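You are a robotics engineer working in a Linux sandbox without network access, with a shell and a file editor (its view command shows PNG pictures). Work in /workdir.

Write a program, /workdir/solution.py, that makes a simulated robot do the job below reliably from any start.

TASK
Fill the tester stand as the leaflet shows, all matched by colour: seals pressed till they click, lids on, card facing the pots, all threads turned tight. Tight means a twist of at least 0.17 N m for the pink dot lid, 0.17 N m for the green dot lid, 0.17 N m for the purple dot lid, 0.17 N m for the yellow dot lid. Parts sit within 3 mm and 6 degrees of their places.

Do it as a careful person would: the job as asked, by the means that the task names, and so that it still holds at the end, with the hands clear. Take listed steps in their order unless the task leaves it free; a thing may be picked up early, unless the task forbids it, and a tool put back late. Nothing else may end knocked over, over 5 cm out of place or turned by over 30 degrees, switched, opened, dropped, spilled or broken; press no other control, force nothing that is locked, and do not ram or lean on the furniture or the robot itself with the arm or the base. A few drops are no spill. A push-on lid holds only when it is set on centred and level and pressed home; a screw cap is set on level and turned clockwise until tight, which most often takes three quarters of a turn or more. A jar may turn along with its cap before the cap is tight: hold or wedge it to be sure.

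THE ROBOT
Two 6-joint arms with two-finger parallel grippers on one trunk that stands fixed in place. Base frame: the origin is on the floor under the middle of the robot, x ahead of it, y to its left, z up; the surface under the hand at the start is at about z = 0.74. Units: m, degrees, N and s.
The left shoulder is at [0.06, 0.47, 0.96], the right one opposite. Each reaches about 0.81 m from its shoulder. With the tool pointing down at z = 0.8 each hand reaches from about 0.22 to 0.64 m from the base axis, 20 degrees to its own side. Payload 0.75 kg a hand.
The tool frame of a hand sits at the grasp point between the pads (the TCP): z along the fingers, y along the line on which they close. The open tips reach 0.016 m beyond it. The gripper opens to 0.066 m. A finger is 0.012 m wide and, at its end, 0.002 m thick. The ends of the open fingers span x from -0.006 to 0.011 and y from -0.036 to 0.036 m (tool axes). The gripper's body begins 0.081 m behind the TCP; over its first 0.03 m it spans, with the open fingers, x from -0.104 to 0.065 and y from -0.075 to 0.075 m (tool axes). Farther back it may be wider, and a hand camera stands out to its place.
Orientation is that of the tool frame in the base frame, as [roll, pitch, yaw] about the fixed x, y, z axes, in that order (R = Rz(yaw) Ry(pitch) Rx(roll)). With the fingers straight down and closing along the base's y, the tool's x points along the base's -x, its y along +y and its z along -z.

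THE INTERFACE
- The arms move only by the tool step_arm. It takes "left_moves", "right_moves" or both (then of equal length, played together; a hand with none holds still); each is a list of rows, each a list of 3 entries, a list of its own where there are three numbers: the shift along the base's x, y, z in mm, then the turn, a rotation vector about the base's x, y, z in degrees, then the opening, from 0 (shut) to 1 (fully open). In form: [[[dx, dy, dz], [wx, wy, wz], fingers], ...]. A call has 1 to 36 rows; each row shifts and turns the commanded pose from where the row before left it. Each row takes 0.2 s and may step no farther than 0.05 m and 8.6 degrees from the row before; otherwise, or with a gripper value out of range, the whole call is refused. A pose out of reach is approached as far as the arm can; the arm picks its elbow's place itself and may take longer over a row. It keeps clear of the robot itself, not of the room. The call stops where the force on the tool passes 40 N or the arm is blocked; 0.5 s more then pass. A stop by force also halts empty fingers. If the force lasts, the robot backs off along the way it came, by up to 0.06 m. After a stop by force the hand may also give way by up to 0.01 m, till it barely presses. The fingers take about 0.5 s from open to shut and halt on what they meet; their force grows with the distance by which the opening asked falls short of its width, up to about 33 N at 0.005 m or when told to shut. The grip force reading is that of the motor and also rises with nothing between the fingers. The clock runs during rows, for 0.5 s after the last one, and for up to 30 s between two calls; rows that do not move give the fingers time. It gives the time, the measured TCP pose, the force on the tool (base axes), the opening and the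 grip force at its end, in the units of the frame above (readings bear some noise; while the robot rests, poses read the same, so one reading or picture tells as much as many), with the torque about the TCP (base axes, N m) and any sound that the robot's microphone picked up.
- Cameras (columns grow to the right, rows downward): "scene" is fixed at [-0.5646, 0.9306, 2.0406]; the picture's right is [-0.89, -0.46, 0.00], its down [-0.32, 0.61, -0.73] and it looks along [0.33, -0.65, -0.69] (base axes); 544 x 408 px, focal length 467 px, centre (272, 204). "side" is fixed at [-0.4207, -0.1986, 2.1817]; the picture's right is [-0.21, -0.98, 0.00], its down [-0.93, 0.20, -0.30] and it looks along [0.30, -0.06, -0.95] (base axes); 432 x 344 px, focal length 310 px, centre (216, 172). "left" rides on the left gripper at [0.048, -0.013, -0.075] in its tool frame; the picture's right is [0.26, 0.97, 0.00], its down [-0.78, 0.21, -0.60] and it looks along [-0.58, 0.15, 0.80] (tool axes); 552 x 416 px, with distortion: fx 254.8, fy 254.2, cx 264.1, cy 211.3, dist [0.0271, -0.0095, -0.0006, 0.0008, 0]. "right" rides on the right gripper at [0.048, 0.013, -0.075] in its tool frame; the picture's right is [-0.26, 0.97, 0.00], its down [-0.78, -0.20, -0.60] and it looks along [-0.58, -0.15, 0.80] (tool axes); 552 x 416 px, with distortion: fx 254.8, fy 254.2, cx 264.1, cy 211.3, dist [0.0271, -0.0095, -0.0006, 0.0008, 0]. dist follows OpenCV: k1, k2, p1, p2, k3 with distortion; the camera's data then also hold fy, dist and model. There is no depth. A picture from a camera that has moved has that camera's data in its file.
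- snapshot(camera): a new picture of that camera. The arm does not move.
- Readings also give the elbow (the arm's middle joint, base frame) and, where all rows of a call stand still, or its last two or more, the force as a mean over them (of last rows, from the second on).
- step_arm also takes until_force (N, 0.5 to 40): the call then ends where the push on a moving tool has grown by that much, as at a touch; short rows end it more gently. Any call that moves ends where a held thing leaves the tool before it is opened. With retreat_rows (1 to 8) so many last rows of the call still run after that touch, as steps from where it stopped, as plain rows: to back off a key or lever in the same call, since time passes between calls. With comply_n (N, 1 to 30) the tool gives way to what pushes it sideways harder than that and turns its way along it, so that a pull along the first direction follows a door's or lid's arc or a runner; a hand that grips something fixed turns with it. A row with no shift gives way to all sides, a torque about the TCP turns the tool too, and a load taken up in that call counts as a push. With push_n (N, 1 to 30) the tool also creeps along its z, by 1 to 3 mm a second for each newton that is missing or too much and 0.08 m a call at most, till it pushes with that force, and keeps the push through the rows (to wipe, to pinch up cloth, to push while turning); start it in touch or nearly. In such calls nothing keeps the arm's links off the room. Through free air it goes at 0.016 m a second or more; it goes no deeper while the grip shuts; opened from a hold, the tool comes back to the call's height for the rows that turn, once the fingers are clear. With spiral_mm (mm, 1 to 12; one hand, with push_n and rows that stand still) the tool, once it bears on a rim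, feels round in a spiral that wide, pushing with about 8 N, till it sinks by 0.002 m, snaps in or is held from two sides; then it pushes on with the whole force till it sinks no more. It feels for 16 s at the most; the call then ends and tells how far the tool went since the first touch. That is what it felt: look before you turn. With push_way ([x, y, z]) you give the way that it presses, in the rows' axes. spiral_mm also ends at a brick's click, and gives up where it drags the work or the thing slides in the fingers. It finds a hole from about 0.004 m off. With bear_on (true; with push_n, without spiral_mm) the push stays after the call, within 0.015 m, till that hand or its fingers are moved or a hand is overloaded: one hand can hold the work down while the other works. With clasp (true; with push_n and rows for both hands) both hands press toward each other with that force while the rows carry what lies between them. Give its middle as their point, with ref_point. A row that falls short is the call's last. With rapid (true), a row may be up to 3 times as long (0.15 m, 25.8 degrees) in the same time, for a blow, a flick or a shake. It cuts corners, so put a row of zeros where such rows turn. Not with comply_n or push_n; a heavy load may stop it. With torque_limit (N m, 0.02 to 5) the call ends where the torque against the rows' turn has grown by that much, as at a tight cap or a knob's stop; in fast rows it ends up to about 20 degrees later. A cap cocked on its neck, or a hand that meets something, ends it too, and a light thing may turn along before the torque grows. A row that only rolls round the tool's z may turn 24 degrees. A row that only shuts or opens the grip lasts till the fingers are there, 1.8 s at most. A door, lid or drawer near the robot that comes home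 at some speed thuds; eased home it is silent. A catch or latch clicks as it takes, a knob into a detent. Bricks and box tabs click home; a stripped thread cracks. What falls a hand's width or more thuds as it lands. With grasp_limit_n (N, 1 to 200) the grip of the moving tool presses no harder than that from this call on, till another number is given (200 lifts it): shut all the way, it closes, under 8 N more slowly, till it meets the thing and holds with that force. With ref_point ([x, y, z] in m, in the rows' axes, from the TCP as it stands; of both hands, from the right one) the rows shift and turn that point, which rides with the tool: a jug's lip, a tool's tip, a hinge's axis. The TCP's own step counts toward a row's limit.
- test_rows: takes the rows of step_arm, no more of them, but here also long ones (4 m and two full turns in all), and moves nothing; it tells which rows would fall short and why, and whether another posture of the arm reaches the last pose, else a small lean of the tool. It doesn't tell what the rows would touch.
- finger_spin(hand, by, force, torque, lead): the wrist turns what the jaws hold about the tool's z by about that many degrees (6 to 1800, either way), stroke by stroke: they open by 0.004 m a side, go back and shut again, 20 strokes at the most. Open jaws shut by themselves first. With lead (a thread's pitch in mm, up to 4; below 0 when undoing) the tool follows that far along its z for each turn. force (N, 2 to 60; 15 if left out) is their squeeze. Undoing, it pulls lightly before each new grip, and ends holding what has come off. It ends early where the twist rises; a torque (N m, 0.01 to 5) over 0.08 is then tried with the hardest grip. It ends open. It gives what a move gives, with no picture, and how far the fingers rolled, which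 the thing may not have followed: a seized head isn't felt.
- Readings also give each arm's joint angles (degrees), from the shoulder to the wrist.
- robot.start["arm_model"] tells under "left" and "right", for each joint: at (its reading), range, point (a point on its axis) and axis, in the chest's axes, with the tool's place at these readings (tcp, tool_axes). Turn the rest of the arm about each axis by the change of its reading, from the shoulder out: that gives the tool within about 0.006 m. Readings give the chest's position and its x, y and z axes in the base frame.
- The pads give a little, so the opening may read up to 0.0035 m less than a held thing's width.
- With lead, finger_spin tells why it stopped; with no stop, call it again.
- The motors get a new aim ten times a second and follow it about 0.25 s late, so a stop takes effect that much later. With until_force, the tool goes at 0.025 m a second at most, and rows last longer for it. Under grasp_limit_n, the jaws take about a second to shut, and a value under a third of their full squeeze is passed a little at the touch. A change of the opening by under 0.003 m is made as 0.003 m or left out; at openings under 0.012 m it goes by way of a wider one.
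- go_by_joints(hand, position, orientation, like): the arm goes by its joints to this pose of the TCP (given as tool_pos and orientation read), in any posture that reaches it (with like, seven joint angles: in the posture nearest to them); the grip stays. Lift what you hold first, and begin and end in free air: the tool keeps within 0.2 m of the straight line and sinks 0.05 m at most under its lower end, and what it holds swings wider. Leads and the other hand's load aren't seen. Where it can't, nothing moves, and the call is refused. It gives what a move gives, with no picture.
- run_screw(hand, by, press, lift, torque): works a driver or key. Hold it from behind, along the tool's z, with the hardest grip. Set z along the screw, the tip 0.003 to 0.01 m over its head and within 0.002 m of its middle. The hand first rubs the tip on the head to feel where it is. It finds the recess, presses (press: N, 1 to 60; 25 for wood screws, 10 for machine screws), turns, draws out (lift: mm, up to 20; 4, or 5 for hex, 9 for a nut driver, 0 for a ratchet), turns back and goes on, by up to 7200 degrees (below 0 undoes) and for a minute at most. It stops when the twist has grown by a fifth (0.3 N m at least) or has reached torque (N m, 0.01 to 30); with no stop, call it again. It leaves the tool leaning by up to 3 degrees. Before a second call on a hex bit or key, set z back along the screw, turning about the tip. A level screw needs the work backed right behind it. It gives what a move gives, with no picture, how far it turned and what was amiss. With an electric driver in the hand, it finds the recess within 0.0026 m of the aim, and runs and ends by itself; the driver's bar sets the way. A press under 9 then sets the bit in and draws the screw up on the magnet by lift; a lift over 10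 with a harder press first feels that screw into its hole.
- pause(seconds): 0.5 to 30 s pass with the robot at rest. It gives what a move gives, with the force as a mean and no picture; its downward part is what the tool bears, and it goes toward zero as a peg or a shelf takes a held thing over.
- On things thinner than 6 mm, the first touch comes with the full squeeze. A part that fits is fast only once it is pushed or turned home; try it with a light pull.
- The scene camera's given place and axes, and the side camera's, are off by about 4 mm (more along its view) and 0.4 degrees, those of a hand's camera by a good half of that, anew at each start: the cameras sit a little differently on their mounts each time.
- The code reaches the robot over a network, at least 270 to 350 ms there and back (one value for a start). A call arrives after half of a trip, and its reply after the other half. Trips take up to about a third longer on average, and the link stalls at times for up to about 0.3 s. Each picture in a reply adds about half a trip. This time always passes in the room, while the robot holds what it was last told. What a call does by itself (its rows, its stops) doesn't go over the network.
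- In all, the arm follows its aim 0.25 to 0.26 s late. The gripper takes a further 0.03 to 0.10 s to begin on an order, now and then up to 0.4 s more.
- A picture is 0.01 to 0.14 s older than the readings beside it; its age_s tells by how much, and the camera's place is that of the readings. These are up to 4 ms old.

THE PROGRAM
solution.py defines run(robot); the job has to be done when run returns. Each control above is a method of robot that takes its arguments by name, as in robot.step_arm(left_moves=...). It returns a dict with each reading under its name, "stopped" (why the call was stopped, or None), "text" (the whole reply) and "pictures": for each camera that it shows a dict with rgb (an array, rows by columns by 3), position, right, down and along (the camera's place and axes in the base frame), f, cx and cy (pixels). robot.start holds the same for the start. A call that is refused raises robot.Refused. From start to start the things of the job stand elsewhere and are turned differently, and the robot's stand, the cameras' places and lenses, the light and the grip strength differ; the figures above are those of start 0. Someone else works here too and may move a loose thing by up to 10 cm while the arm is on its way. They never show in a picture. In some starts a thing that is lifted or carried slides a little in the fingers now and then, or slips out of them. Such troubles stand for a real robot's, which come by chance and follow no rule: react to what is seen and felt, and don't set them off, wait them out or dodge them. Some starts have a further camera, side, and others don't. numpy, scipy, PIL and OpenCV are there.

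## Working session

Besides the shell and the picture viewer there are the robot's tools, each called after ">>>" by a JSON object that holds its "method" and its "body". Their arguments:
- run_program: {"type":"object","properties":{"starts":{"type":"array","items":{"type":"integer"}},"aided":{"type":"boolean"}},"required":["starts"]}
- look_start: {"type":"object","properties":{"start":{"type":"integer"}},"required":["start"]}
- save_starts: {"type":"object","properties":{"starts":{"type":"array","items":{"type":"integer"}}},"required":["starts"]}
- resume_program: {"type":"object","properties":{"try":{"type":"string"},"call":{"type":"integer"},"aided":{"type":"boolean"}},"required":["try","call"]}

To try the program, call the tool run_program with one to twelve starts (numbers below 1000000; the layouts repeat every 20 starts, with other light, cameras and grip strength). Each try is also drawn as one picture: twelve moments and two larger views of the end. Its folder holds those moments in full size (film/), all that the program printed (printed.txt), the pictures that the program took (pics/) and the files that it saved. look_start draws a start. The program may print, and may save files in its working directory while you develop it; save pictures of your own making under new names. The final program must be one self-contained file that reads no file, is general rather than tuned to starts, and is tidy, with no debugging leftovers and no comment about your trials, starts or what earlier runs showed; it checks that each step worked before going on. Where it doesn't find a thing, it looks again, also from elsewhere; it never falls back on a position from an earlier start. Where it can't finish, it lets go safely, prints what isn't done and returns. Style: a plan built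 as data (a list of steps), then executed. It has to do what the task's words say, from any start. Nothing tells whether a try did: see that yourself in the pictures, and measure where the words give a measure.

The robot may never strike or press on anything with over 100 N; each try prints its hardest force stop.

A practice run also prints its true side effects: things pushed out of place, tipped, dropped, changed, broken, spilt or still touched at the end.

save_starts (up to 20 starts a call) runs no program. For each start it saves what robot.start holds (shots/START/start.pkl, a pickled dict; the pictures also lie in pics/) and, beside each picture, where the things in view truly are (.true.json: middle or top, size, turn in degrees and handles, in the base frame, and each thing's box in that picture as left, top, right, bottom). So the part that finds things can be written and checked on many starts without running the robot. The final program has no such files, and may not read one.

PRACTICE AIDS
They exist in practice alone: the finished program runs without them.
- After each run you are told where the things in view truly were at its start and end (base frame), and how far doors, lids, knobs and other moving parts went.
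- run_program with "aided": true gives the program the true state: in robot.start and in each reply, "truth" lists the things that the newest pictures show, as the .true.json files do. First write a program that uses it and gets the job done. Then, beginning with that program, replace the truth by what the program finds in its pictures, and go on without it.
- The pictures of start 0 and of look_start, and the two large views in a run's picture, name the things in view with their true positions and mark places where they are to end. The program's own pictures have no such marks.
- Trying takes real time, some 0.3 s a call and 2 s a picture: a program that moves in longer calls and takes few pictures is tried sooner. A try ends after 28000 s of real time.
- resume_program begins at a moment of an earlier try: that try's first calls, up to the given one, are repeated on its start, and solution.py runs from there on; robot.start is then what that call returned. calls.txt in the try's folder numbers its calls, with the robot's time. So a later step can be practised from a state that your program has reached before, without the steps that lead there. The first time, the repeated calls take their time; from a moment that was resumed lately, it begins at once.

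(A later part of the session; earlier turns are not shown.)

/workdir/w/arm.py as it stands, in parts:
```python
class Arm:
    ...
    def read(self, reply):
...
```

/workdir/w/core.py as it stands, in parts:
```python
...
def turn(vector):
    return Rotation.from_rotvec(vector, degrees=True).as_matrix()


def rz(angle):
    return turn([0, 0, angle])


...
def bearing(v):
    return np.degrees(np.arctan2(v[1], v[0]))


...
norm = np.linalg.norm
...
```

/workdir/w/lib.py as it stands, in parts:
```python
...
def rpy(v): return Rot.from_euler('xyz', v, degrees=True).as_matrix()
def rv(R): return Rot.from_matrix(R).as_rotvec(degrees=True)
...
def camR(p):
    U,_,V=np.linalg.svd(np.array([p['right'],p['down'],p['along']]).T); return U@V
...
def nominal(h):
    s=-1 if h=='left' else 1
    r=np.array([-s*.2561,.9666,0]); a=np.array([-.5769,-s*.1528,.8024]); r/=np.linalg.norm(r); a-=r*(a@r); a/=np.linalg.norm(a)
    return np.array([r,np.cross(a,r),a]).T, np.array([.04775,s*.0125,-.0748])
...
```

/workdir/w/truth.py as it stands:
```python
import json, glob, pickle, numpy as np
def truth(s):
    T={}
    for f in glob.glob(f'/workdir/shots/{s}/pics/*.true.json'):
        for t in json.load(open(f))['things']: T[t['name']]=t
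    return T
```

View /workdir/w/a.png

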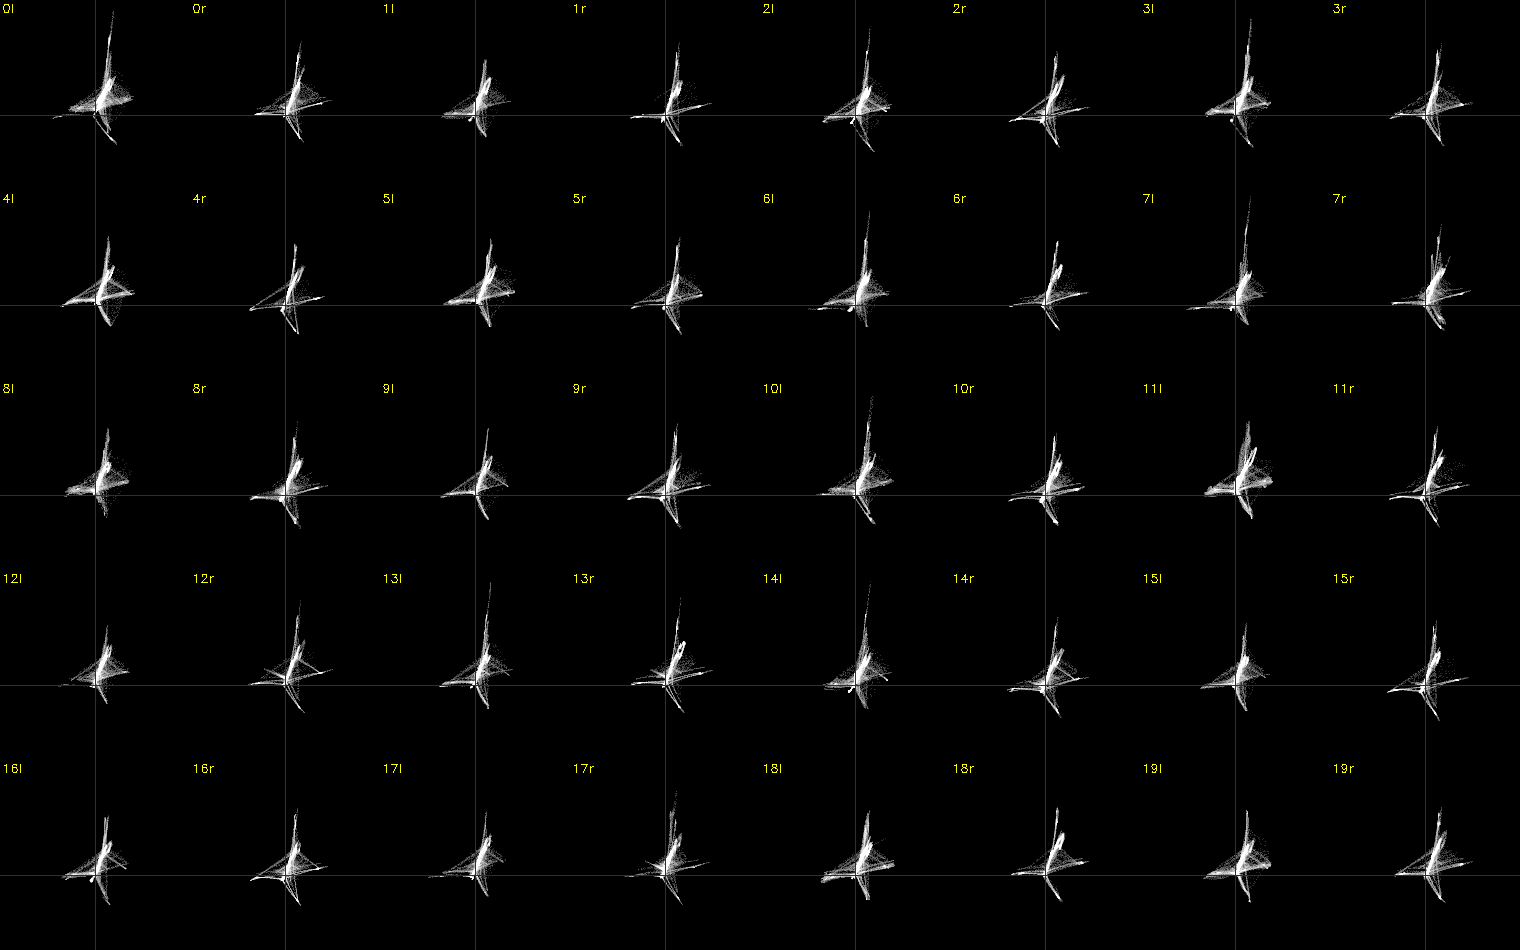

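```bash
cd /workdir/w; cat > t.py <<'E'
import pickle,numpy as np,cv2
from lib import *
for run in ('006_start10','016_start10'):
    L=pickle.load(open(f'/workdir/runs/{run}/log.pkl','rb')); last={}
    for n,k,r in L:
        last.update(r)
        if n=='snapshot':
            h=k['camera']; p=r['pictures'][h]
            if h+'_tool_pos' not in last: continue
            R0,t0=nominal(h); R=camR(p)@R0.T; t=p['position']-R@t0
            print(h,((t-last[h+'_tool_pos'])*1000).round(2),rv(R@rpy(last[h+'_orientation']).T).round(2),end=' | ')
print(p['position'],p['right'],{k:v for k,v in p.items() if k!='rgb'})
def c(f,x0,y0,x1,y1,s): 
    im=cv2.imread('/workdir/runs/'+f+'.png')[y0:y1,x0:x1]; im=cv2.resize(im,None,fx=s,fy=s,interpolation=cv2.INTER_CUBIC); return (255*(im/255.)**.65).astype(np.uint8)
A=[c('003_start0/pics/015_left',80,230,470,350,4),c('003_start0/pics/013_left',60,290,450,400,4)]
B=[c('016_start10/pics/233_right',180,0,330,360,2),c('006_start10/pics/045_left',130,10,370,370,2),c('003_start0/pics/020_left',162,0,552,360,2)]
cv2.imwrite('a.png',np.vstack(A+[np.hstack(B)]))
E
python t.py
```

```text
right [ 0.45 -1.27  0.5 ] [-0.15  0.09  0.01] | right [ 0.64 -1.08  0.64] [ 0.06 -0.01  0.05] | right [ 0.95 -0.15 -0.54] [ 0.07 -0.03 -0.08] | right [ 0.68 -0.78  0.3 ] [0.02 0.09 0.01] | right [ 0.29 -0.6   0.23] [-0.09  0.07 -0.01] | [ 0.3479 -0.0835  0.9716] [-0.0532  0.9983 -0.0243] {'position': array([ 0.3479, -0.0835,  0.9716]), 'right': array([-0.0532,  0.9983, -0.0243]), 'down': array([0.7955, 0.057 , 0.6032]), 'along': array([ 0.6036,  0.0127, -0.7972]), 'f': 254.8, 'cx': 264.1, 'cy': 211.3, 'fy': 254.2, 'dist': array([ 0.0271, -0.0095, -0.0006,  0.0008,  0.    ]), 'model': 'radial', 'age_s': 0.043}
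```

View /workdir/w/a.png

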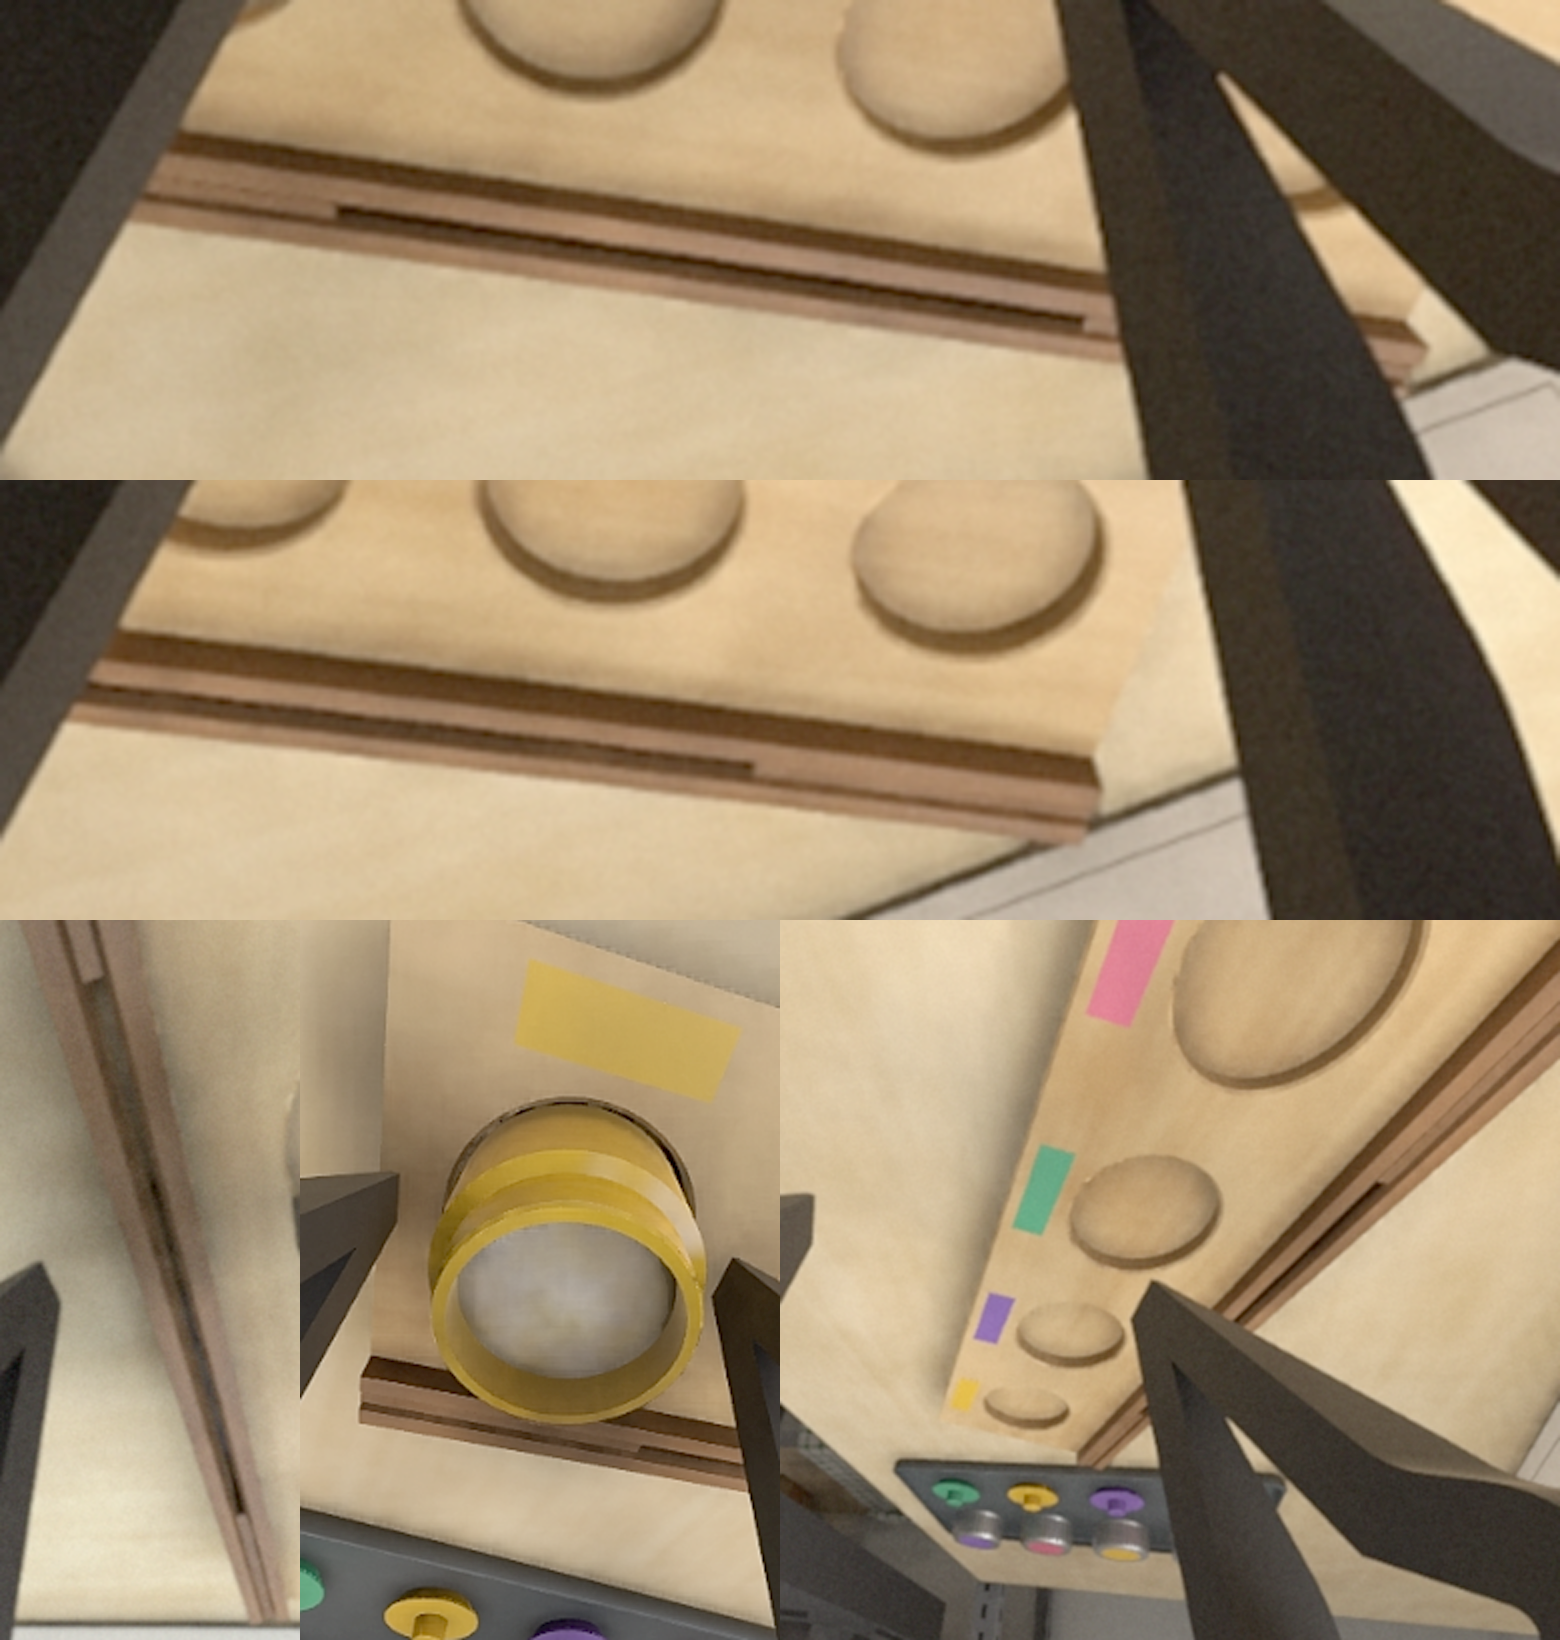

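```bash
cd /workdir/w; cat > vis.py <<'E'


# ---------------------------------------------------------------- the things

TABLE, TRAY_FLOOR = 0.74, 0.744
COLOURS = ('pink', 'green', 'purple', 'yellow')
MATERIALS = COLOURS + ('wood', 'grey', 'dark')
WOOD, GREY, DARK = 4, 5, 6
CHROMA = np.array([[1, -1, 0], [1, 1, -2]]) / np.sqrt([[2], [6]])
HUES = np.array([[0.45, 0.17], [-0.42, 0.03], [0.18, -0.33], [0.2, 0.9], [0.16, 0.4], [0.02, 0.05], [0.2, 0.35]])

DECK, WELL_FLOOR, RAIL_TOP = 0.018, 0.012, 0.028
WELLS = {colour: np.array([(k - 1.5) * 0.074, -0.0075, WELL_FLOOR]) for k, colour in enumerate(COLOURS)}
SLOT_Y = 0.0445


class Solid:
    """An upright cylinder (a radius) or box (two half sizes). A hollow one is cut out of those listed before it."""

    def __init__(self, material, size, low, high, at=(0, 0), hollow=False):
        self.material, self.hollow = MATERIALS.index(material), hollow
        self.radius = size if np.isscalar(size) else None
        self.centre = np.array([at[0], at[1], (low + high) / 2])
        self.half = np.r_[np.broadcast_to(size, 2), (high - low) / 2]

    def span(self, eye, rays):
        """How far along each ray it enters and leaves."""
        eye = eye - self.centre
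        with np.errstate(all='ignore'):
            a, b = (-self.half - eye) / rays, (self.half - eye) / rays
            near, far = np.minimum(a, b).max(1), np.maximum(a, b).min(1)
            if self.radius:
                square, linear = (rays[:, :2] ** 2).sum(1), rays[:, :2] @ eye[:2]
                root = np.sqrt(linear ** 2 - square * (eye[:2] @ eye[:2] - self.radius ** 2))
                near, far = np.maximum(near, (-linear - root) / square), np.minimum(far, (-linear + root) / square)
        return near, far

    def outline(self, eye):
        """Pairs of neighbouring points along its edges, as seen from the eye."""
        if self.radius:
            def rim(degrees, z):
                return np.c_[self.radius * np.cos(np.radians(degrees)), self.radius * np.sin(np.radians(degrees)), z + 0 * degrees]
            towards = eye - self.centre
            side = np.degrees(np.arccos(min(self.radius / (norm(towards[:2]) + 1e-9), 1)))
            ring = np.arange(0, 360, 6.0)
            pairs = [np.stack([rim(ring, z), rim(ring + 0.1, z)], 1) for z in (-self.half[2], self.half[2])]
            lines = [(rim(np.array([bearing(towards) + s]), 0)[0], 2) for s in (-side, side)]
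        else:
            pairs = []
            lines = [(np.roll([0, a, b], axis) * self.half, axis) for axis in range(3) for a in (-1, 1) for b in (-1, 1)]
        for middle, axis in lines:
            count = int(min(self.half[axis] / 0.001, 20 + self.half[axis] / 0.006))
            steps = (2 * np.arange(count) + 1.0 - count) / max(count, 1) * self.half[axis]
            pairs.append(middle + (steps[:, None] + [0, 1e-4])[..., None] * np.eye(3)[axis])
        return np.concatenate(pairs) + self.centre

    def distance(self, points):
        d = np.abs(points - self.centre)
        d = np.c_[norm(d[:, :2], axis=1) - self.radius, d[:, 2] - self.half[2]] if self.radius else d - self.half
        return norm(np.maximum(d, 0), axis=1) + np.minimum(d.max(1), 0)


def solids_of(kind, colour):
    """The shape of a thing, above the middle of its underside."""
    if kind == 'pot':
        return [Solid(colour, 0.0240, 0, 0.028), Solid(colour, 0.021, 0.028, 0.042),
                Solid(colour, 0.01875, 0.02, 0.0421, hollow=True), Solid('grey', 0.01875, 0.02, 0.028)]
    if kind == 'seal':
        return [Solid(colour, 0.021, 0.005, 0.0065), Solid(colour, 0.0065, 0.0065, 0.016)]
    if kind == 'lid':
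        return [Solid('grey', 0.0247, 0, 0.0239), Solid(colour, 0.0169, 0.0238, 0.024)]
    if kind == 'card':
        return [Solid('grey', (0.075, 0.001), 0, 0.08), Solid('dark', (0.075, 0.001), 0.08, 0.1)]
    solids = [Solid('wood', (0.15, 0.055), 0, DECK), Solid('dark', (0.15, 0.0095), DECK, RAIL_TOP, (0, SLOT_Y))]
    for tag, well in WELLS.items():
        solids += [Solid(tag, (0.018, 0.006), DECK, DECK + 1e-4, (well[0], -0.045)),
                   Solid('dark', 0.025, WELL_FLOOR - 1e-4, DECK + 1e-5, well, hollow=True),
                   Solid('wood', 0.025, WELL_FLOOR - 1e-3, WELL_FLOOR, well)]
    return solids


class Thing:
    def __init__(self, kind, colour=None):
        self.kind, self.colour, self.solids = kind, colour, solids_of(kind, colour)
        self.name = f'{colour} {kind}' if colour else kind
        self.p, self.R = None, np.eye(3)

    def local(self, points):
        return (points - self.p) @ self.R

    def world(self, points):
        return np.asarray(points) @ self.R.T + self.p

    @property
    def yaw(self):
        return bearing(self.R[:, 0])


def displace(things, shift, spin, pivot):
    for thing in things:
        thing.p, thing.R = spin @ (thing.p - pivot) + pivot + shift, spin @ thing.R


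def materials_seen(things, eye, rays):
    """The material that each ray meets first; the table where it meets nothing."""
    nearest, seen = np.full(len(rays), np.inf), np.full(len(rays), WOOD)
    for thing in things:
        origin, ways = thing.local(eye), rays @ thing.R
        depth, material = np.full(len(rays), np.inf), seen.copy()
        for solid in thing.solids:
            near, far = solid.span(origin, ways)
            hit = (near <= depth) & (depth < far) if solid.hollow else (0 < near) & (near < far) & (near < depth)
            depth[hit], material[hit] = (far if solid.hollow else near)[hit], solid.material
        seen, nearest = np.where(depth < nearest, material, seen), np.minimum(depth, nearest)
    return seen


def contrast(a, b):
    """The step in log colour from material a to b: in hue beside a colour, in brightness beside a dark part."""
    coloured = np.minimum(a, b) < WOOD
    return np.where(coloured[:, None], (HUES[b] - HUES[a]) @ CHROMA, 0.45 * ((a == DARK) * 1.0 - (b == DARK))[:, None])


# ---------------------------------------------------------------- the hand cameras

def nominal_mount(hand):
    side = -1 if hand == 'left' else 1
    right, along = np.array([-side * 0.2561, 0.9666, 0]), np.array([-0.5769, -side * 0.1528, 0.8024])
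    return np.array([0.048, side * 0.013, -0.075]), Rotation.from_matrix(np.c_[right, np.cross(along, right), along]).as_matrix()


def finger_edges(width):
    """Pairs of points on the fingers' outlines (tool axes), so ordered that the finger lies to their right in a picture."""
    pairs = []
    for s in (-1, 1):
        for a, b, count in (([0.01334, 0.01187, -0.00713], [0.0087, 0.003, 0.01487], 14), ([0.0072, 0, 0.01487], [0.00095, 0, 0.01487], 8),
                            ([-0.00055, 0, 0.01487], [-0.01483, 0.0039, -0.02513], 16)):
            t = (np.arange(count)[:, None] + 0.5) / count + [0, -s * 1e-3]
            pairs.append((a + t[..., None] * np.subtract(b, a) + [0, width / 2 - 0.0002, 0]) * [1, s, 1])
    return np.concatenate(pairs)


class View:
    """A hand camera's picture, with the place of the camera and the part that the fingers hide."""

    def __init__(self, picture, p, R, mount, width):
        self.picture = picture
        self.rgb = cv2.GaussianBlur(picture['rgb'].astype(np.float32), (0, 0), 0.8) + 12
        self.log = np.log(cv2.GaussianBlur(self.rgb, (0, 0), 1.0))
        self.K = np.array([[picture['f'], 0, picture['cx']], [0, picture['fy'], picture['cy']], [0, 0, 1]])
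        self.eye, self.axes = p + R @ mount[0], R @ mount[1]
        self.clear = np.ones(self.rgb.shape[:2], np.float32)
        finger = np.array([[0.0097, -0.001, 0.0162], [-0.0015, -0.001, 0.0162], [0.0097, 0.0042, 0.0162], [0.0225, 0.026, -0.04], [0.02, 0, -0.035],
                           [-0.023, 0.003, -0.04], [-0.023, 0.04, -0.04], [-0.06, 0.001, -0.075], [0.023, 0.05, -0.045]])
        for s in (-1, 1) if width is not None else ():
            corners = self.pixels((finger + [0, width / 2, 0]) * [1, s, 1] @ R.T + p)
            cv2.fillConvexPoly(self.clear, cv2.convexHull(corners.astype(np.int32)), 0)
        self.clear = cv2.erode(self.clear, np.ones((5, 5)), borderValue=0)

    def pixels(self, points):
        c = (points - self.eye) @ self.axes
        x, y = (c[..., k] / np.maximum(c[..., 2], 0.002) for k in (0, 1))
        k1, k2, p1, p2, k3 = self.picture['dist']
        r2 = np.minimum(x * x + y * y, 3)
        scale = 1 + r2 * (k1 + r2 * (k2 + r2 * k3))
        bent = np.stack([x * scale + 2 * p1 * x * y + p2 * (r2 + 2 * x * x), y * scale + p1 * (r2 + 2 * y * y) + 2 * p2 * x * y], -1)
        return np.clip(bent * self.K.diagonal()[:2] + self.K[:2, 2], -2e4, 2e4)

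    def on_plane(self, pixel, z):
        ray = self.axes @ np.r_[cv2.undistortPoints(np.float64([[pixel]]), self.K, np.float64(self.picture['dist']))[0, 0], 1]
        return self.eye + ray * (z - self.eye[2]) / min(ray[2], -0.05)

    @staticmethod
    def sample(image, pixels):
        return cv2.remap(image, pixels.astype(np.float32), None, cv2.INTER_LINEAR)

    def normals(self, pairs):
        tangent = np.diff(self.pixels(pairs), axis=1)[:, 0]
        return tangent[:, ::-1] * [-1, 1] / (norm(tangent, axis=1, keepdims=True) + 1e-12)

    def edges(self, body, others):
        """Points on the body's edges that should show in the picture, their normals there and the colour step across them."""
        pairs = np.concatenate([thing.world(solid.outline(thing.local(self.eye))) for thing in body for solid in thing.solids])
        pairs = pairs[self.sample(self.clear, self.pixels(pairs[:, :1]))[:, 0] > 0.99] if len(pairs) else pairs
        rays = pairs[:, 0] - self.eye
        across = np.cross(rays, pairs[:, 1] - pairs[:, 0])
        across *= (norm(rays, axis=1) / (norm(across, axis=1) + 1e-15) / self.K[0, 0])[:, None]
        seen = materials_seen(body + others, self.eye, np.concatenate([rays + across * k for k in (-1.5, -0.03, 0.03, 1.5)])).reshape(4, -1)
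        steps = contrast(seen[1], seen[2])
        keep = (seen[0] == seen[1]) & (seen[2] == seen[3]) & steps.any(1)
        return pairs[keep, 0], self.normals(pairs[keep]), steps[keep]

    def search(self, points, normals, steps, reach):
        """Where each edge is met along its normal, and how strongly: 1 is the expected step."""
        along = np.arange(-reach - 2, reach + 2.1, 0.5)
        pixels = self.pixels(points)
        lines = pixels[:, None] + along[:, None] * normals[:, None]
        profile = self.sample(self.rgb, lines)
        profile = (profile / (profile.mean(1, keepdims=True) + 1e-6) * (steps / (steps ** 2).sum(1, keepdims=True))[:, None]).sum(2)
        clear = self.sample(self.clear, lines) > 0.99
        slope = 1.6 * (profile[:, 4:] - profile[:, :-4]) * (clear[:, 4:] & clear[:, :-4])
        before, peak, after, along = slope[:, :-2], slope[:, 1:-1], slope[:, 2:], along[3:-3]
        peaks = np.maximum(peak, 0) * (peak >= before) * (peak > after)
        best = np.arange(len(points)), (np.sqrt(peaks) * np.exp(-0.5 * (along / reach) ** 2)).argmax(1)
        offset = along[best[1]] + np.clip(0.25 * (before - after)[best] / np.minimum((before - 2 * peak + after)[best], -1e-9), -0.5, 0.5)
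        return pixels + offset[:, None] * normals, peaks[best]

    def slide(self, points, normals, steps, shifts):
        """The one of the shifts at which the edges fit the picture best."""
        some = slice(None, None, len(points) // 160 + 1)
        pixels, score = self.pixels(points[some] + shifts[:, None]), 0
        sides = [pixels + k * normals[some] for k in (-3, 3)]
        score = ((self.sample(self.log, sides[1]) - self.sample(self.log, sides[0])) * steps[some]).sum(2) / (steps[some] ** 2).sum(1)
        score = np.clip(score, -0.3, 0.6) * (self.sample(self.clear, sides[0]) * self.sample(self.clear, sides[1]) > 0.99)
        return shifts[score.sum(1).argmax()]

    def fit(self, model, pivot, freedom, reaches=(7, 4, 2.5, 2)):
        """Fits a rigid motion about the pivot to the edges that model(shift, spin) gives.

        The columns of freedom are the likely motions (m, degrees). Returns the motion and the share of edges found.
        """
        x, support = np.zeros(freedom.shape[1]), 0.0
        for reach in reaches:
            motion = freedom @ x
            points, normals, steps = model(motion[:3], turn(motion[3:]))
            if len(points) < 12:
                return motion, 0.0
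            found, strength = self.search(points, normals, steps, reach)
            pixels = self.pixels(points)
            miss = ((found - pixels) * normals).sum(1)
            slopes = np.array([((self.pixels(points + 1e-3 * (f[:3] + np.cross(np.radians(f[3:]), points - pivot))) - pixels) * normals).sum(1)
                               for f in freedom.T]).T / 1e-3
            change = np.zeros_like(x)
            for k in range(8):
                weight = np.clip(2.5 * strength - 0.25, 0, 1) / (1 + ((miss - slopes @ change) / (reach * 0.8 ** k)) ** 2) ** 2 / 4
                change = np.linalg.solve(slopes.T @ (slopes * weight[:, None]) + np.eye(len(x)), slopes.T @ (weight * miss) - x)
            x += change
            met = (strength > 0.2) & (np.abs(miss - slopes @ change) < 1.3)
            groups = [group for group in (steps.sum(1) ** 2 < 1e-6, steps.sum(1) ** 2 >= 1e-6) if group.sum() >= 12]
            support = min([met[group].mean() for group in groups], default=0.0)
        return freedom @ x, support

    def match(self, body, others, pivot, freedom, within=0.0):
        """Moves the body to where the picture shows it, searching so far over the table first. Returns as fit does."""
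        if within:
            edges = self.edges(body, others)
            if len(edges[0]) < 12:
                return np.zeros(6), 0.0
            step = max(0.009 * norm(edges[0].mean(0) - self.eye), within / 20)
            grid = np.arange(-(within // step), within // step + 1) * step
            displace(body, self.slide(*edges, np.array([[x, y, 0] for x in grid for y in grid])), np.eye(3), pivot)
        start = [(thing.p, thing.R) for thing in body]

        def model(shift, spin):
            for thing, pose in zip(body, start):
                thing.p, thing.R = pose
            displace(body, shift, spin, pivot)
            return self.edges(body, others)

        motion, support = self.fit(model, pivot, freedom)
        model(motion[:3], turn(motion[3:]))
        return motion, support

    def labels(self):
        """The nearest material by hue for each pixel, or -1 where it is hidden or too dark to tell."""
        label = norm((self.log @ CHROMA.T)[:, :, None] - HUES[:DARK], axis=3).argmin(2)
        return np.where((self.clear > 0) & (self.rgb.max(2) > 45), label, -1)

    def blobs(self, colour, z, least, most):
        """The middles of the patches of that colour whose size on the plane at z lies between the given widths."""
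        _, _, boxes, _ = cv2.connectedComponentsWithStats(np.uint8(self.labels() == MATERIALS.index(colour)))
        middles = []
        for left, top, wide, high, area in boxes[1:]:
            middle = self.on_plane((left + wide / 2 - 0.5, top + high / 2 - 0.5), z)
            if area > 15 and least < max(wide, high) * ((middle - self.eye) @ self.axes[:, 2]) / self.K[0, 0] < most:
                middles.append(middle)
        return middles
E
cat > vd.py <<'E'
# offline helpers
import sys,pickle,time
exec(open('/workdir/w/core.py').read()); exec(open('/workdir/w/vis.py').read())
from truth import truth
np.set_printoptions(precision=4, suppress=True, linewidth=200)
def rpy(v): return Rotation.from_euler('xyz',v,degrees=True).as_matrix()
def camR(p): return Rotation.from_matrix(np.c_[p['right'],p['down'],p['along']]).as_matrix()
def views(run):
    L=pickle.load(open(f'/workdir/runs/{run}/log.pkl','rb')); out=[]; last={}; T={}
    for i,(tag,c,r) in enumerate(L):
        last.update({k:v for k,v in r.items() if k!='pictures'})
        for t in r.get('truth',[]): T[t['name']]=t
        for h,p in r.get('pictures',{}).items():
            if h in('left','right') and h+'_tool_pos' in last: out.append((h,p,dict(last),dict(T),i))
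    return out
H={'pot':.042,'seal':.016,'lid':.024,'card':.1,'stand':.028}
def things(T):
    out={}
    for n,t in T.items():
        w=n.split(); k=w[-1]
        if k not in H: continue
        th=Thing(k,w[0] if w[0] in COLOURS else None); th.p=np.array(t['centre'],float)-[0,0,H[k]/2]; th.R=rz(t['yaw'])
        if k=='card': th.R=th.R@turn([-t['tilt'],0,0]); th.p=np.array(t['centre'],float)-th.R[:,2]*.05
        out[th.name]=th
    return out
def calibrate(pic,h,w):
    t,R=nominal_mount(h); v=View(pic,np.zeros(3),np.eye(3),(t,R),None); pairs=finger_edges(w)
    n=v.normals(pairs); st=np.full((len(pairs),3),-.6); g=np.arange(-7,7.1,1)*1e-3
    s=v.slide(pairs[:,0],n,st,np.array([[x,y,z] for x in g for y in g for z in g[::2]]))
    m,sup=v.fit(lambda sh,sp:(pairs[:,0]+s+sh,n,st),np.zeros(3),np.eye(6)[:,:3]*.003)
    return -(s+m[:3]),sup
def overlay(v,body,others,S=2,mask=True):
    im=cv2.resize(np.ascontiguousarray(v.picture['rgb'][:,:,::-1]),None,fx=S,fy=S,interpolation=cv2.INTER_CUBIC)
    if mask:
        for c in cv2.findContours(np.uint8(v.clear>0),cv2.RETR_LIST,cv2.CHAIN_APPROX_SIMPLE)[0]: cv2.polylines(im,[(c*S).astype(np.int32)],True,(255,255,0),1)
    P,n,st=v.edges(body,others)
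    if len(P):
        f,s=v.search(P,n,st,2); px=v.pixels(P); ok=(s>.2)&(norm(f-px,axis=1)<1.3)
        for q,o in zip(px,ok): cv2.circle(im,tuple(((q+.5)*S*16-8).round().astype(int).tolist()),14,(255,0,0) if o else (0,0,255),-1,cv2.LINE_AA,4)
    return im
def sheet(ims,cols,out='/workdir/w/a.png'):
    ims=list(ims)
    while len(ims)%cols: ims.append(np.zeros_like(ims[0]))
    cv2.imwrite(out,np.vstack([np.hstack(ims[i:i+cols]) for i in range(0,len(ims),cols)]))
E
cat > t.py <<'E'
from vd import *
F,X=pickle.load(open('fing.pkl','rb'))
for s in range(20):
    d=pickle.load(open(f'/workdir/shots/{s}/start.pkl','rb')); o=''
    for h in ('left','right'):
        p=d['pictures'][h]; m,sup=calibrate(p,h,d[h+'_gripper_width']); R=rpy(d[h+'_orientation'])
        given=(p['position']-d[h+'_tool_pos'])@R-nominal_mount(h)[0]
        o+=' %s %s old %s given %s sup %.2f |'%(h[0],(m*1e3).round(1),(X[s,h][:3]*1e3).round(1),(given*1e3).round(1),sup)
    print(s,o)
E
python t.py
```

```text
0  l [1.3 1.1 0.6] old [1.  0.8 1.5] given [-0.1  0.1 -0.1] sup 0.93 | r [-4.3 -1.1  0.1] old [-4.1 -0.9  0.9] given [0.4 0.5 0.1] sup 0.97 |
1  l [ 1.7 -1.2 -2.2] old [ 1.4 -1.4 -1.5] given [-0.2  0.3  0.4] sup 0.97 | r [-2.3  1.6  2.3] old [-2.2  1.4  2.9] given [0.2 0.3 0. ] sup 0.99 |
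2  l [ 1.5  2.5 -2.3] old [ 1.5  2.4 -1.1] given [-0.1  0.8  0.3] sup 0.96 | r [ 1.3 -2.1  4. ] old [ 1.1 -1.7  4.8] given [ 0.8 -1.6  0. ] sup 1.00 |
3  l [ 1.5 -1.2 -2.9] old [ 1.3 -1.  -2.2] given [-0.3  0.7  0.3] sup 0.97 | r [-1.1 -1.4 -0.7] old [-1.1 -1.5 -0.2] given [-1.3 -1.4 -0.1] sup 1.00 |
4  l [ 1.5 -0.5 -3.8] old [ 1.1 -0.7 -3.2] given [-0.3  0.4  0.4] sup 0.96 | r [-2.9  0.6 -2.4] old [-2.8  0.7 -1.7] given [ 0.5 -1.3  0.4] sup 0.96 |
5  l [ 2.5  0.2 -4.8] old [ 2.3  0.2 -4. ] given [-0.6  0.6  0. ] sup 0.91 | r [-0.1  0.6 -1.5] old [-0.2  0.5 -0.7] given [-0.3 -1.3  0.3] sup 1.00 |
6  l [-2.9  1.3 -0.8] old [-3.   1.4  0.1] given [-0.1  0.5  0.3] sup 0.96 | r [-1.6 -1.   1.2] old [-1.7 -1.   1.7] given [-0.2 -2.   0.1] sup 0.99 |
7  l [ 2.5  1.5 -3. ] old [ 2.3  1.1 -1.8] given [-0.2  0.4  0.4] sup 0.99 | r [-1.6  0.1  5.2] old [-1.3 -0.1  5.9] given [ 0.8  0.2 -0.1] sup 1.00 |
8  l [-0.3  3.8  0. ] old [-0.5  3.7  0.4] given [-0.5  0.1  0.6] sup 0.92 | r [ 0.7 -0.1 -3.2] old [ 0.8 -0.  -2.1] given [ 0.1  1.3 -0.1] sup 0.96 |
9  l [ 1.9 -0.3  0.2] old [ 1.7 -0.6  0.6] given [0.1 0.6 0.4] sup 1.00 | r [ 1.8 -0.2 -4.5] old [ 1.8 -0.  -3.9] given [-1.4 -0.1  0.2] sup 0.99 |
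10  l [ 1.6  1.3 -1.1] old [ 1.5  1.2 -0.3] given [-0.3  0.6  0.1] sup 0.95 | r [-2.  -1.9  3.9] old [-2.1 -1.8  4.8] given [-1.2 -1.1  0.3] sup 1.00 |
11  l [-1.4  3.2  2.9] old [-1.5  2.7  3.8] given [-0.2  0.3  0.3] sup 0.99 | r [-4.3 -0.3  4.5] old [-4.2 -0.4  5. ] given [-0.7  1.1  0.1] sup 1.00 |
12  l [ 1.1  3.1 -1.3] old [ 1.1  2.4 -0.6] given [-0.1  0.5  0.1] sup 0.99 | r [ 0.3 -0.3 -4.3] old [ 0.2 -0.3 -3.8] given [-1.3 -1.4  0.2] sup 0.99 |
13  l [-0.7  3.1  2.8] old [-0.8  3.2  3.4] given [-0.4  0.3  0.4] sup 1.00 | r [-2.5 -0.3  1.9] old [-2.5 -0.4  2.5] given [ 0.9 -1.3  0.2] sup 0.99 |
14  l [-2.6 -1.  -2.8] old [-2.4 -0.8 -2.3] given [-0.3  0.7  0.3] sup 0.95 | r [ 1.8 -1.7 -2.6] old [ 1.6 -1.6 -1.9] given [-1.1 -1.4 -0. ] sup 1.00 |
15  l [0.1 3.4 0.1] old [-0.2  3.1  0.7] given [-0.3  0.4  0.2] sup 0.96 | r [ 2.   0.6 -1.7] old [ 1.8  0.7 -1. ] given [-1.7 -1.   0.1] sup 1.00 |
16  l [ 1.  -0.1  0.6] old [ 0.9 -0.2  1.1] given [-0.   0.3  0.5] sup 0.99 | r [-0.1 -1.  -0.6] old [-0.3 -0.8  0.5] given [-1.5  0.7  0.2] sup 1.00 |
17  l [1.3 0.1 0.2] old [1.3 0.  0.9] given [-0.5  0.7  0.4] sup 1.00 | r [ 2.  -0.1 -1.3] old [ 1.8 -0.2 -0.8] given [-0.3 -1.7  0.3] sup 1.00 |
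18  l [-0.3  1.1 -1.6] old [-0.4  1.2 -1.1] given [-0.4  0.3 -0.1] sup 0.97 | r [ 2.5  1.  -4. ] old [ 2.2  0.9 -3.1] given [ 1.1 -0.6 -0. ] sup 1.00 |
19  l [ 2.8  1.  -6.7] old [ 2.5  0.8 -6.1] given [-0.4  0.5  0.3] sup 0.97 | r [0.2 3.  1.4] old [0.3 2.6 1.9] given [ 1.3 -0.2  0.4] sup 0.92 |
```

```bash
cd /workdir/w; cat > t.py <<'E'
from vd import *
import vd
items=[]
for s in range(20):
    d=pickle.load(open(f'/workdir/shots/{s}/start.pkl','rb'))
    for h in ('left','right'): items.append((h,d['pictures'][h],d[h+'_gripper_width']))
def fe(F,width):
    x1,x0,zt,th,rx,ry_,bx,by,gap=F; pairs=[]
    for s in (-1,1):
        for a,b,count in (([x1+rx*.022,th+ry_*.022,zt-.022],[x1,th,zt],14),([x1-.0015,0,zt],[x0+.0015,0,zt],8),([x0,0,zt],[x0+bx*.04,by*.04,zt-.04],16)):
            t=(np.arange(count)[:,None]+.5)/count+[0,-s*1e-3]
            pairs.append((a+t[...,None]*np.subtract(b,a)+[0,width/2+gap,0])*[1,s,1])
    return np.concatenate(pairs)
F=np.array([.0087,-.00055,.01487,.003,.211,.403,-.357,.0975,-.0002])
X=np.array([calibrate(p,h,w)[0] for h,p,w in items]); V=[View(p,np.zeros(3),np.eye(3),nominal_mount(h),None) for h,p,w in items]
for it in range(5):
    Js=[];es=[]
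    for i,((h,p,w),v) in enumerate(zip(items,V)):
        pr=fe(F,w)-X[i]; n=v.normals(pr); f,s=v.search(pr[:,0],n,np.full((len(n),3),-.6),2); ok=s>.3
        r=lambda F,x:((v.pixels(fe(F,w)[:,0]-x)-f)*n).sum(1)[ok]
        e=r(F,X[i]); J=np.zeros((len(e),9+120))
        for j in range(9): J[:,j]=(r(F+np.eye(9)[j]*1e-6,X[i])-e)/1e-6
        for j in range(3): J[:,9+3*i+j]=(r(F,X[i]+np.eye(3)[j]*1e-6)-e)/1e-6
        Js.append(J);es.append(e)
    J=np.vstack(Js);e=np.concatenate(es); x0=np.r_[F*0,X.ravel()]; pw=np.r_[np.ones(9)*1e-3,np.full(120,(.5/.002)**2)]; x=np.zeros(129)
    for k in range(8):
        w=1/(1+((e+J@x)/.4)**2); x=-np.linalg.solve(J.T@(J*w[:,None])+np.diag(pw),J.T@(w*e)+pw*x0)
    F=F+x[:9]; X=X+x[9:].reshape(-1,3); print(F.round(5).tolist(),np.median(abs(e)))
print(X[::2].mean(0),X[1::2].mean(0),X.std(0))
E
python t.py
cat > t2.py <<'E'
from vd import *
def study(run,start,sel=None):
    d=pickle.load(open(f'/workdir/shots/{start}/start.pkl','rb')); M={}
    for h in ('left','right'):
        t,R=nominal_mount(h); M[h]=(t+calibrate(d['pictures'][h],h,d[h+'_gripper_width'])[0],R)
    return M
if __name__=='__main__':
  ims=[]; M=study('003_start0',0); T0=truth(0)
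  for h,pic,r,T,i in views('003_start0'):
    th=things(T0); p=np.array(r[h+'_tool_pos']); R=rpy(r[h+'_orientation']); v=View(pic,p,R,M[h],r[h+'_gripper_width'])
    body=[t for t in th.values() if t.kind!='card']; t0=time.time()
    m,sup=v.match(body,[th['card']],p,np.diag([.01,.01,.003,1.5,1.5,3]),.02)
    print(i,h,(m*[1e3,1e3,1e3,1,1,1]).round(1),'%.2f %.1fs'%(sup,time.time()-t0)); ims.append(overlay(v,body,[th['card']],1.5))
  sheet([ims[k] for k in (3,7,9,14,24,26)],2)
E
python t2.py
```

```text
[0.0099, 0.00077, 0.01245, 0.00317, 0.20588, 0.41416, -0.36046, 0.09944, -0.00124] 0.16625241693543244
[0.0099, 0.00077, 0.01248, 0.00312, 0.20561, 0.416, -0.36017, 0.09932, -0.00123] 0.16107583744602472
[0.0099, 0.00077, 0.01248, 0.00312, 0.20526, 0.41699, -0.3603, 0.09946, -0.00123] 0.16198635040820525
[0.00991, 0.00077, 0.01247, 0.0031, 0.2049, 0.41803, -0.36018, 0.09935, -0.00123] 0.16074459225687077
[0.00991, 0.00077, 0.01247, 0.00311, 0.2049, 0.418, -0.36017, 0.09937, -0.00123] 0.15910277092797986
[ 0.0006  0.0015 -0.0006] [-0.0006 -0.0006  0.0006] [0.0019 0.0017 0.0026]
2 left [-7.3 -5.  -1.5  0.3 -1.7  2.4] 0.79 0.6s
4 left [-8.8 -3.2 -1.   0.2 -2.1  1.9] 0.79 0.5s
6 left [-6.5 -3.  -1.   0.2 -1.9  1.7] 0.83 0.3s
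8 left [-7.1  2.2  3.6 -0.3 -0.6  0.7] 0.65 0.2s
10 left [-4.4 -1.4 -0.1  0.2 -1.6  1.4] 0.70 0.3s
12 left [ 0.1 -2.3 -1.7  0.1 -0.2  1.5] 0.86 0.2s
14 left [-2.8 -3.9  1.3  1.4 -0.6  1.7] 0.88 0.3s
16 left [-5.3 -8.6  0.5  1.7 -0.6  1.7] 0.85 0.5s
18 left [-11.9   0.    1.2  -0.5  -1.9   1.2] 0.74 0.5s
20 left [-9.6 -1.9  1.6 -0.1 -1.4  1.4] 0.75 0.4s
22 left [-11.9  -2.    1.   -0.7  -1.6   0.6] 0.50 0.4s
24 left [-11.9   0.5   1.   -1.2  -1.3   0.5] 0.51 0.4s
26 left [-8.7 -2.4  1.2  0.1 -1.3  0.8] 0.51 0.4s
28 left [ 3.   6.9 -1.3 -2.   1.1 -0.8] 0.65 0.5s
30 left [-9.6 -0.4  1.4 -0.4 -1.8  0.8] 0.62 0.3s
32 left [-11.2   0.3   1.5  -0.7  -2.1   0.8] 0.64 0.3s
34 left [-8.   3.8  2.1 -1.1 -1.   1. ] 0.66 0.3s
36 left [-2.  -1.7 -0.8  0.8 -1.1  1.4] 0.76 0.3s
38 left [-4.5 -2.6  0.1  1.4 -1.3  1.5] 0.75 0.8s
40 left [-14.3   0.    2.6  -0.6  -2.    1.3] 0.78 0.4s
42 right [-0.3 -5.9  1.4  1.5 -0.6  0.1] 1.00 0.4s
44 right [-3.  -1.2  1.2  1.  -1.2  0.2] 0.94 0.3s
46 right [-1.5 -0.4  1.4  1.1 -1.2 -0. ] 0.93 0.2s
48 right [-1.2 -0.9 -0.6  0.7 -1.2 -0.1] 0.89 0.2s
50 right [ 2.  -1.1 -0.5  0.6  0.8  0.2] 0.71 0.2s
52 right [-1.6 -1.2  3.2  0.5 -0.5  0. ] 0.94 0.2s
54 right [-1.1 -1.4  2.5  1.1 -0.7  0.1] 0.96 0.2s
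56 right [ 4.3 -0.2 -1.   0.8  1.   0.3] 0.79 0.2s
58 right [-1.1 -2.4  2.3  0.8 -0.6  0.3] 0.93 0.3s
60 right [-0.7  0.7  5.8  0.8 -0.7  0.6] 0.18 0.3s
```

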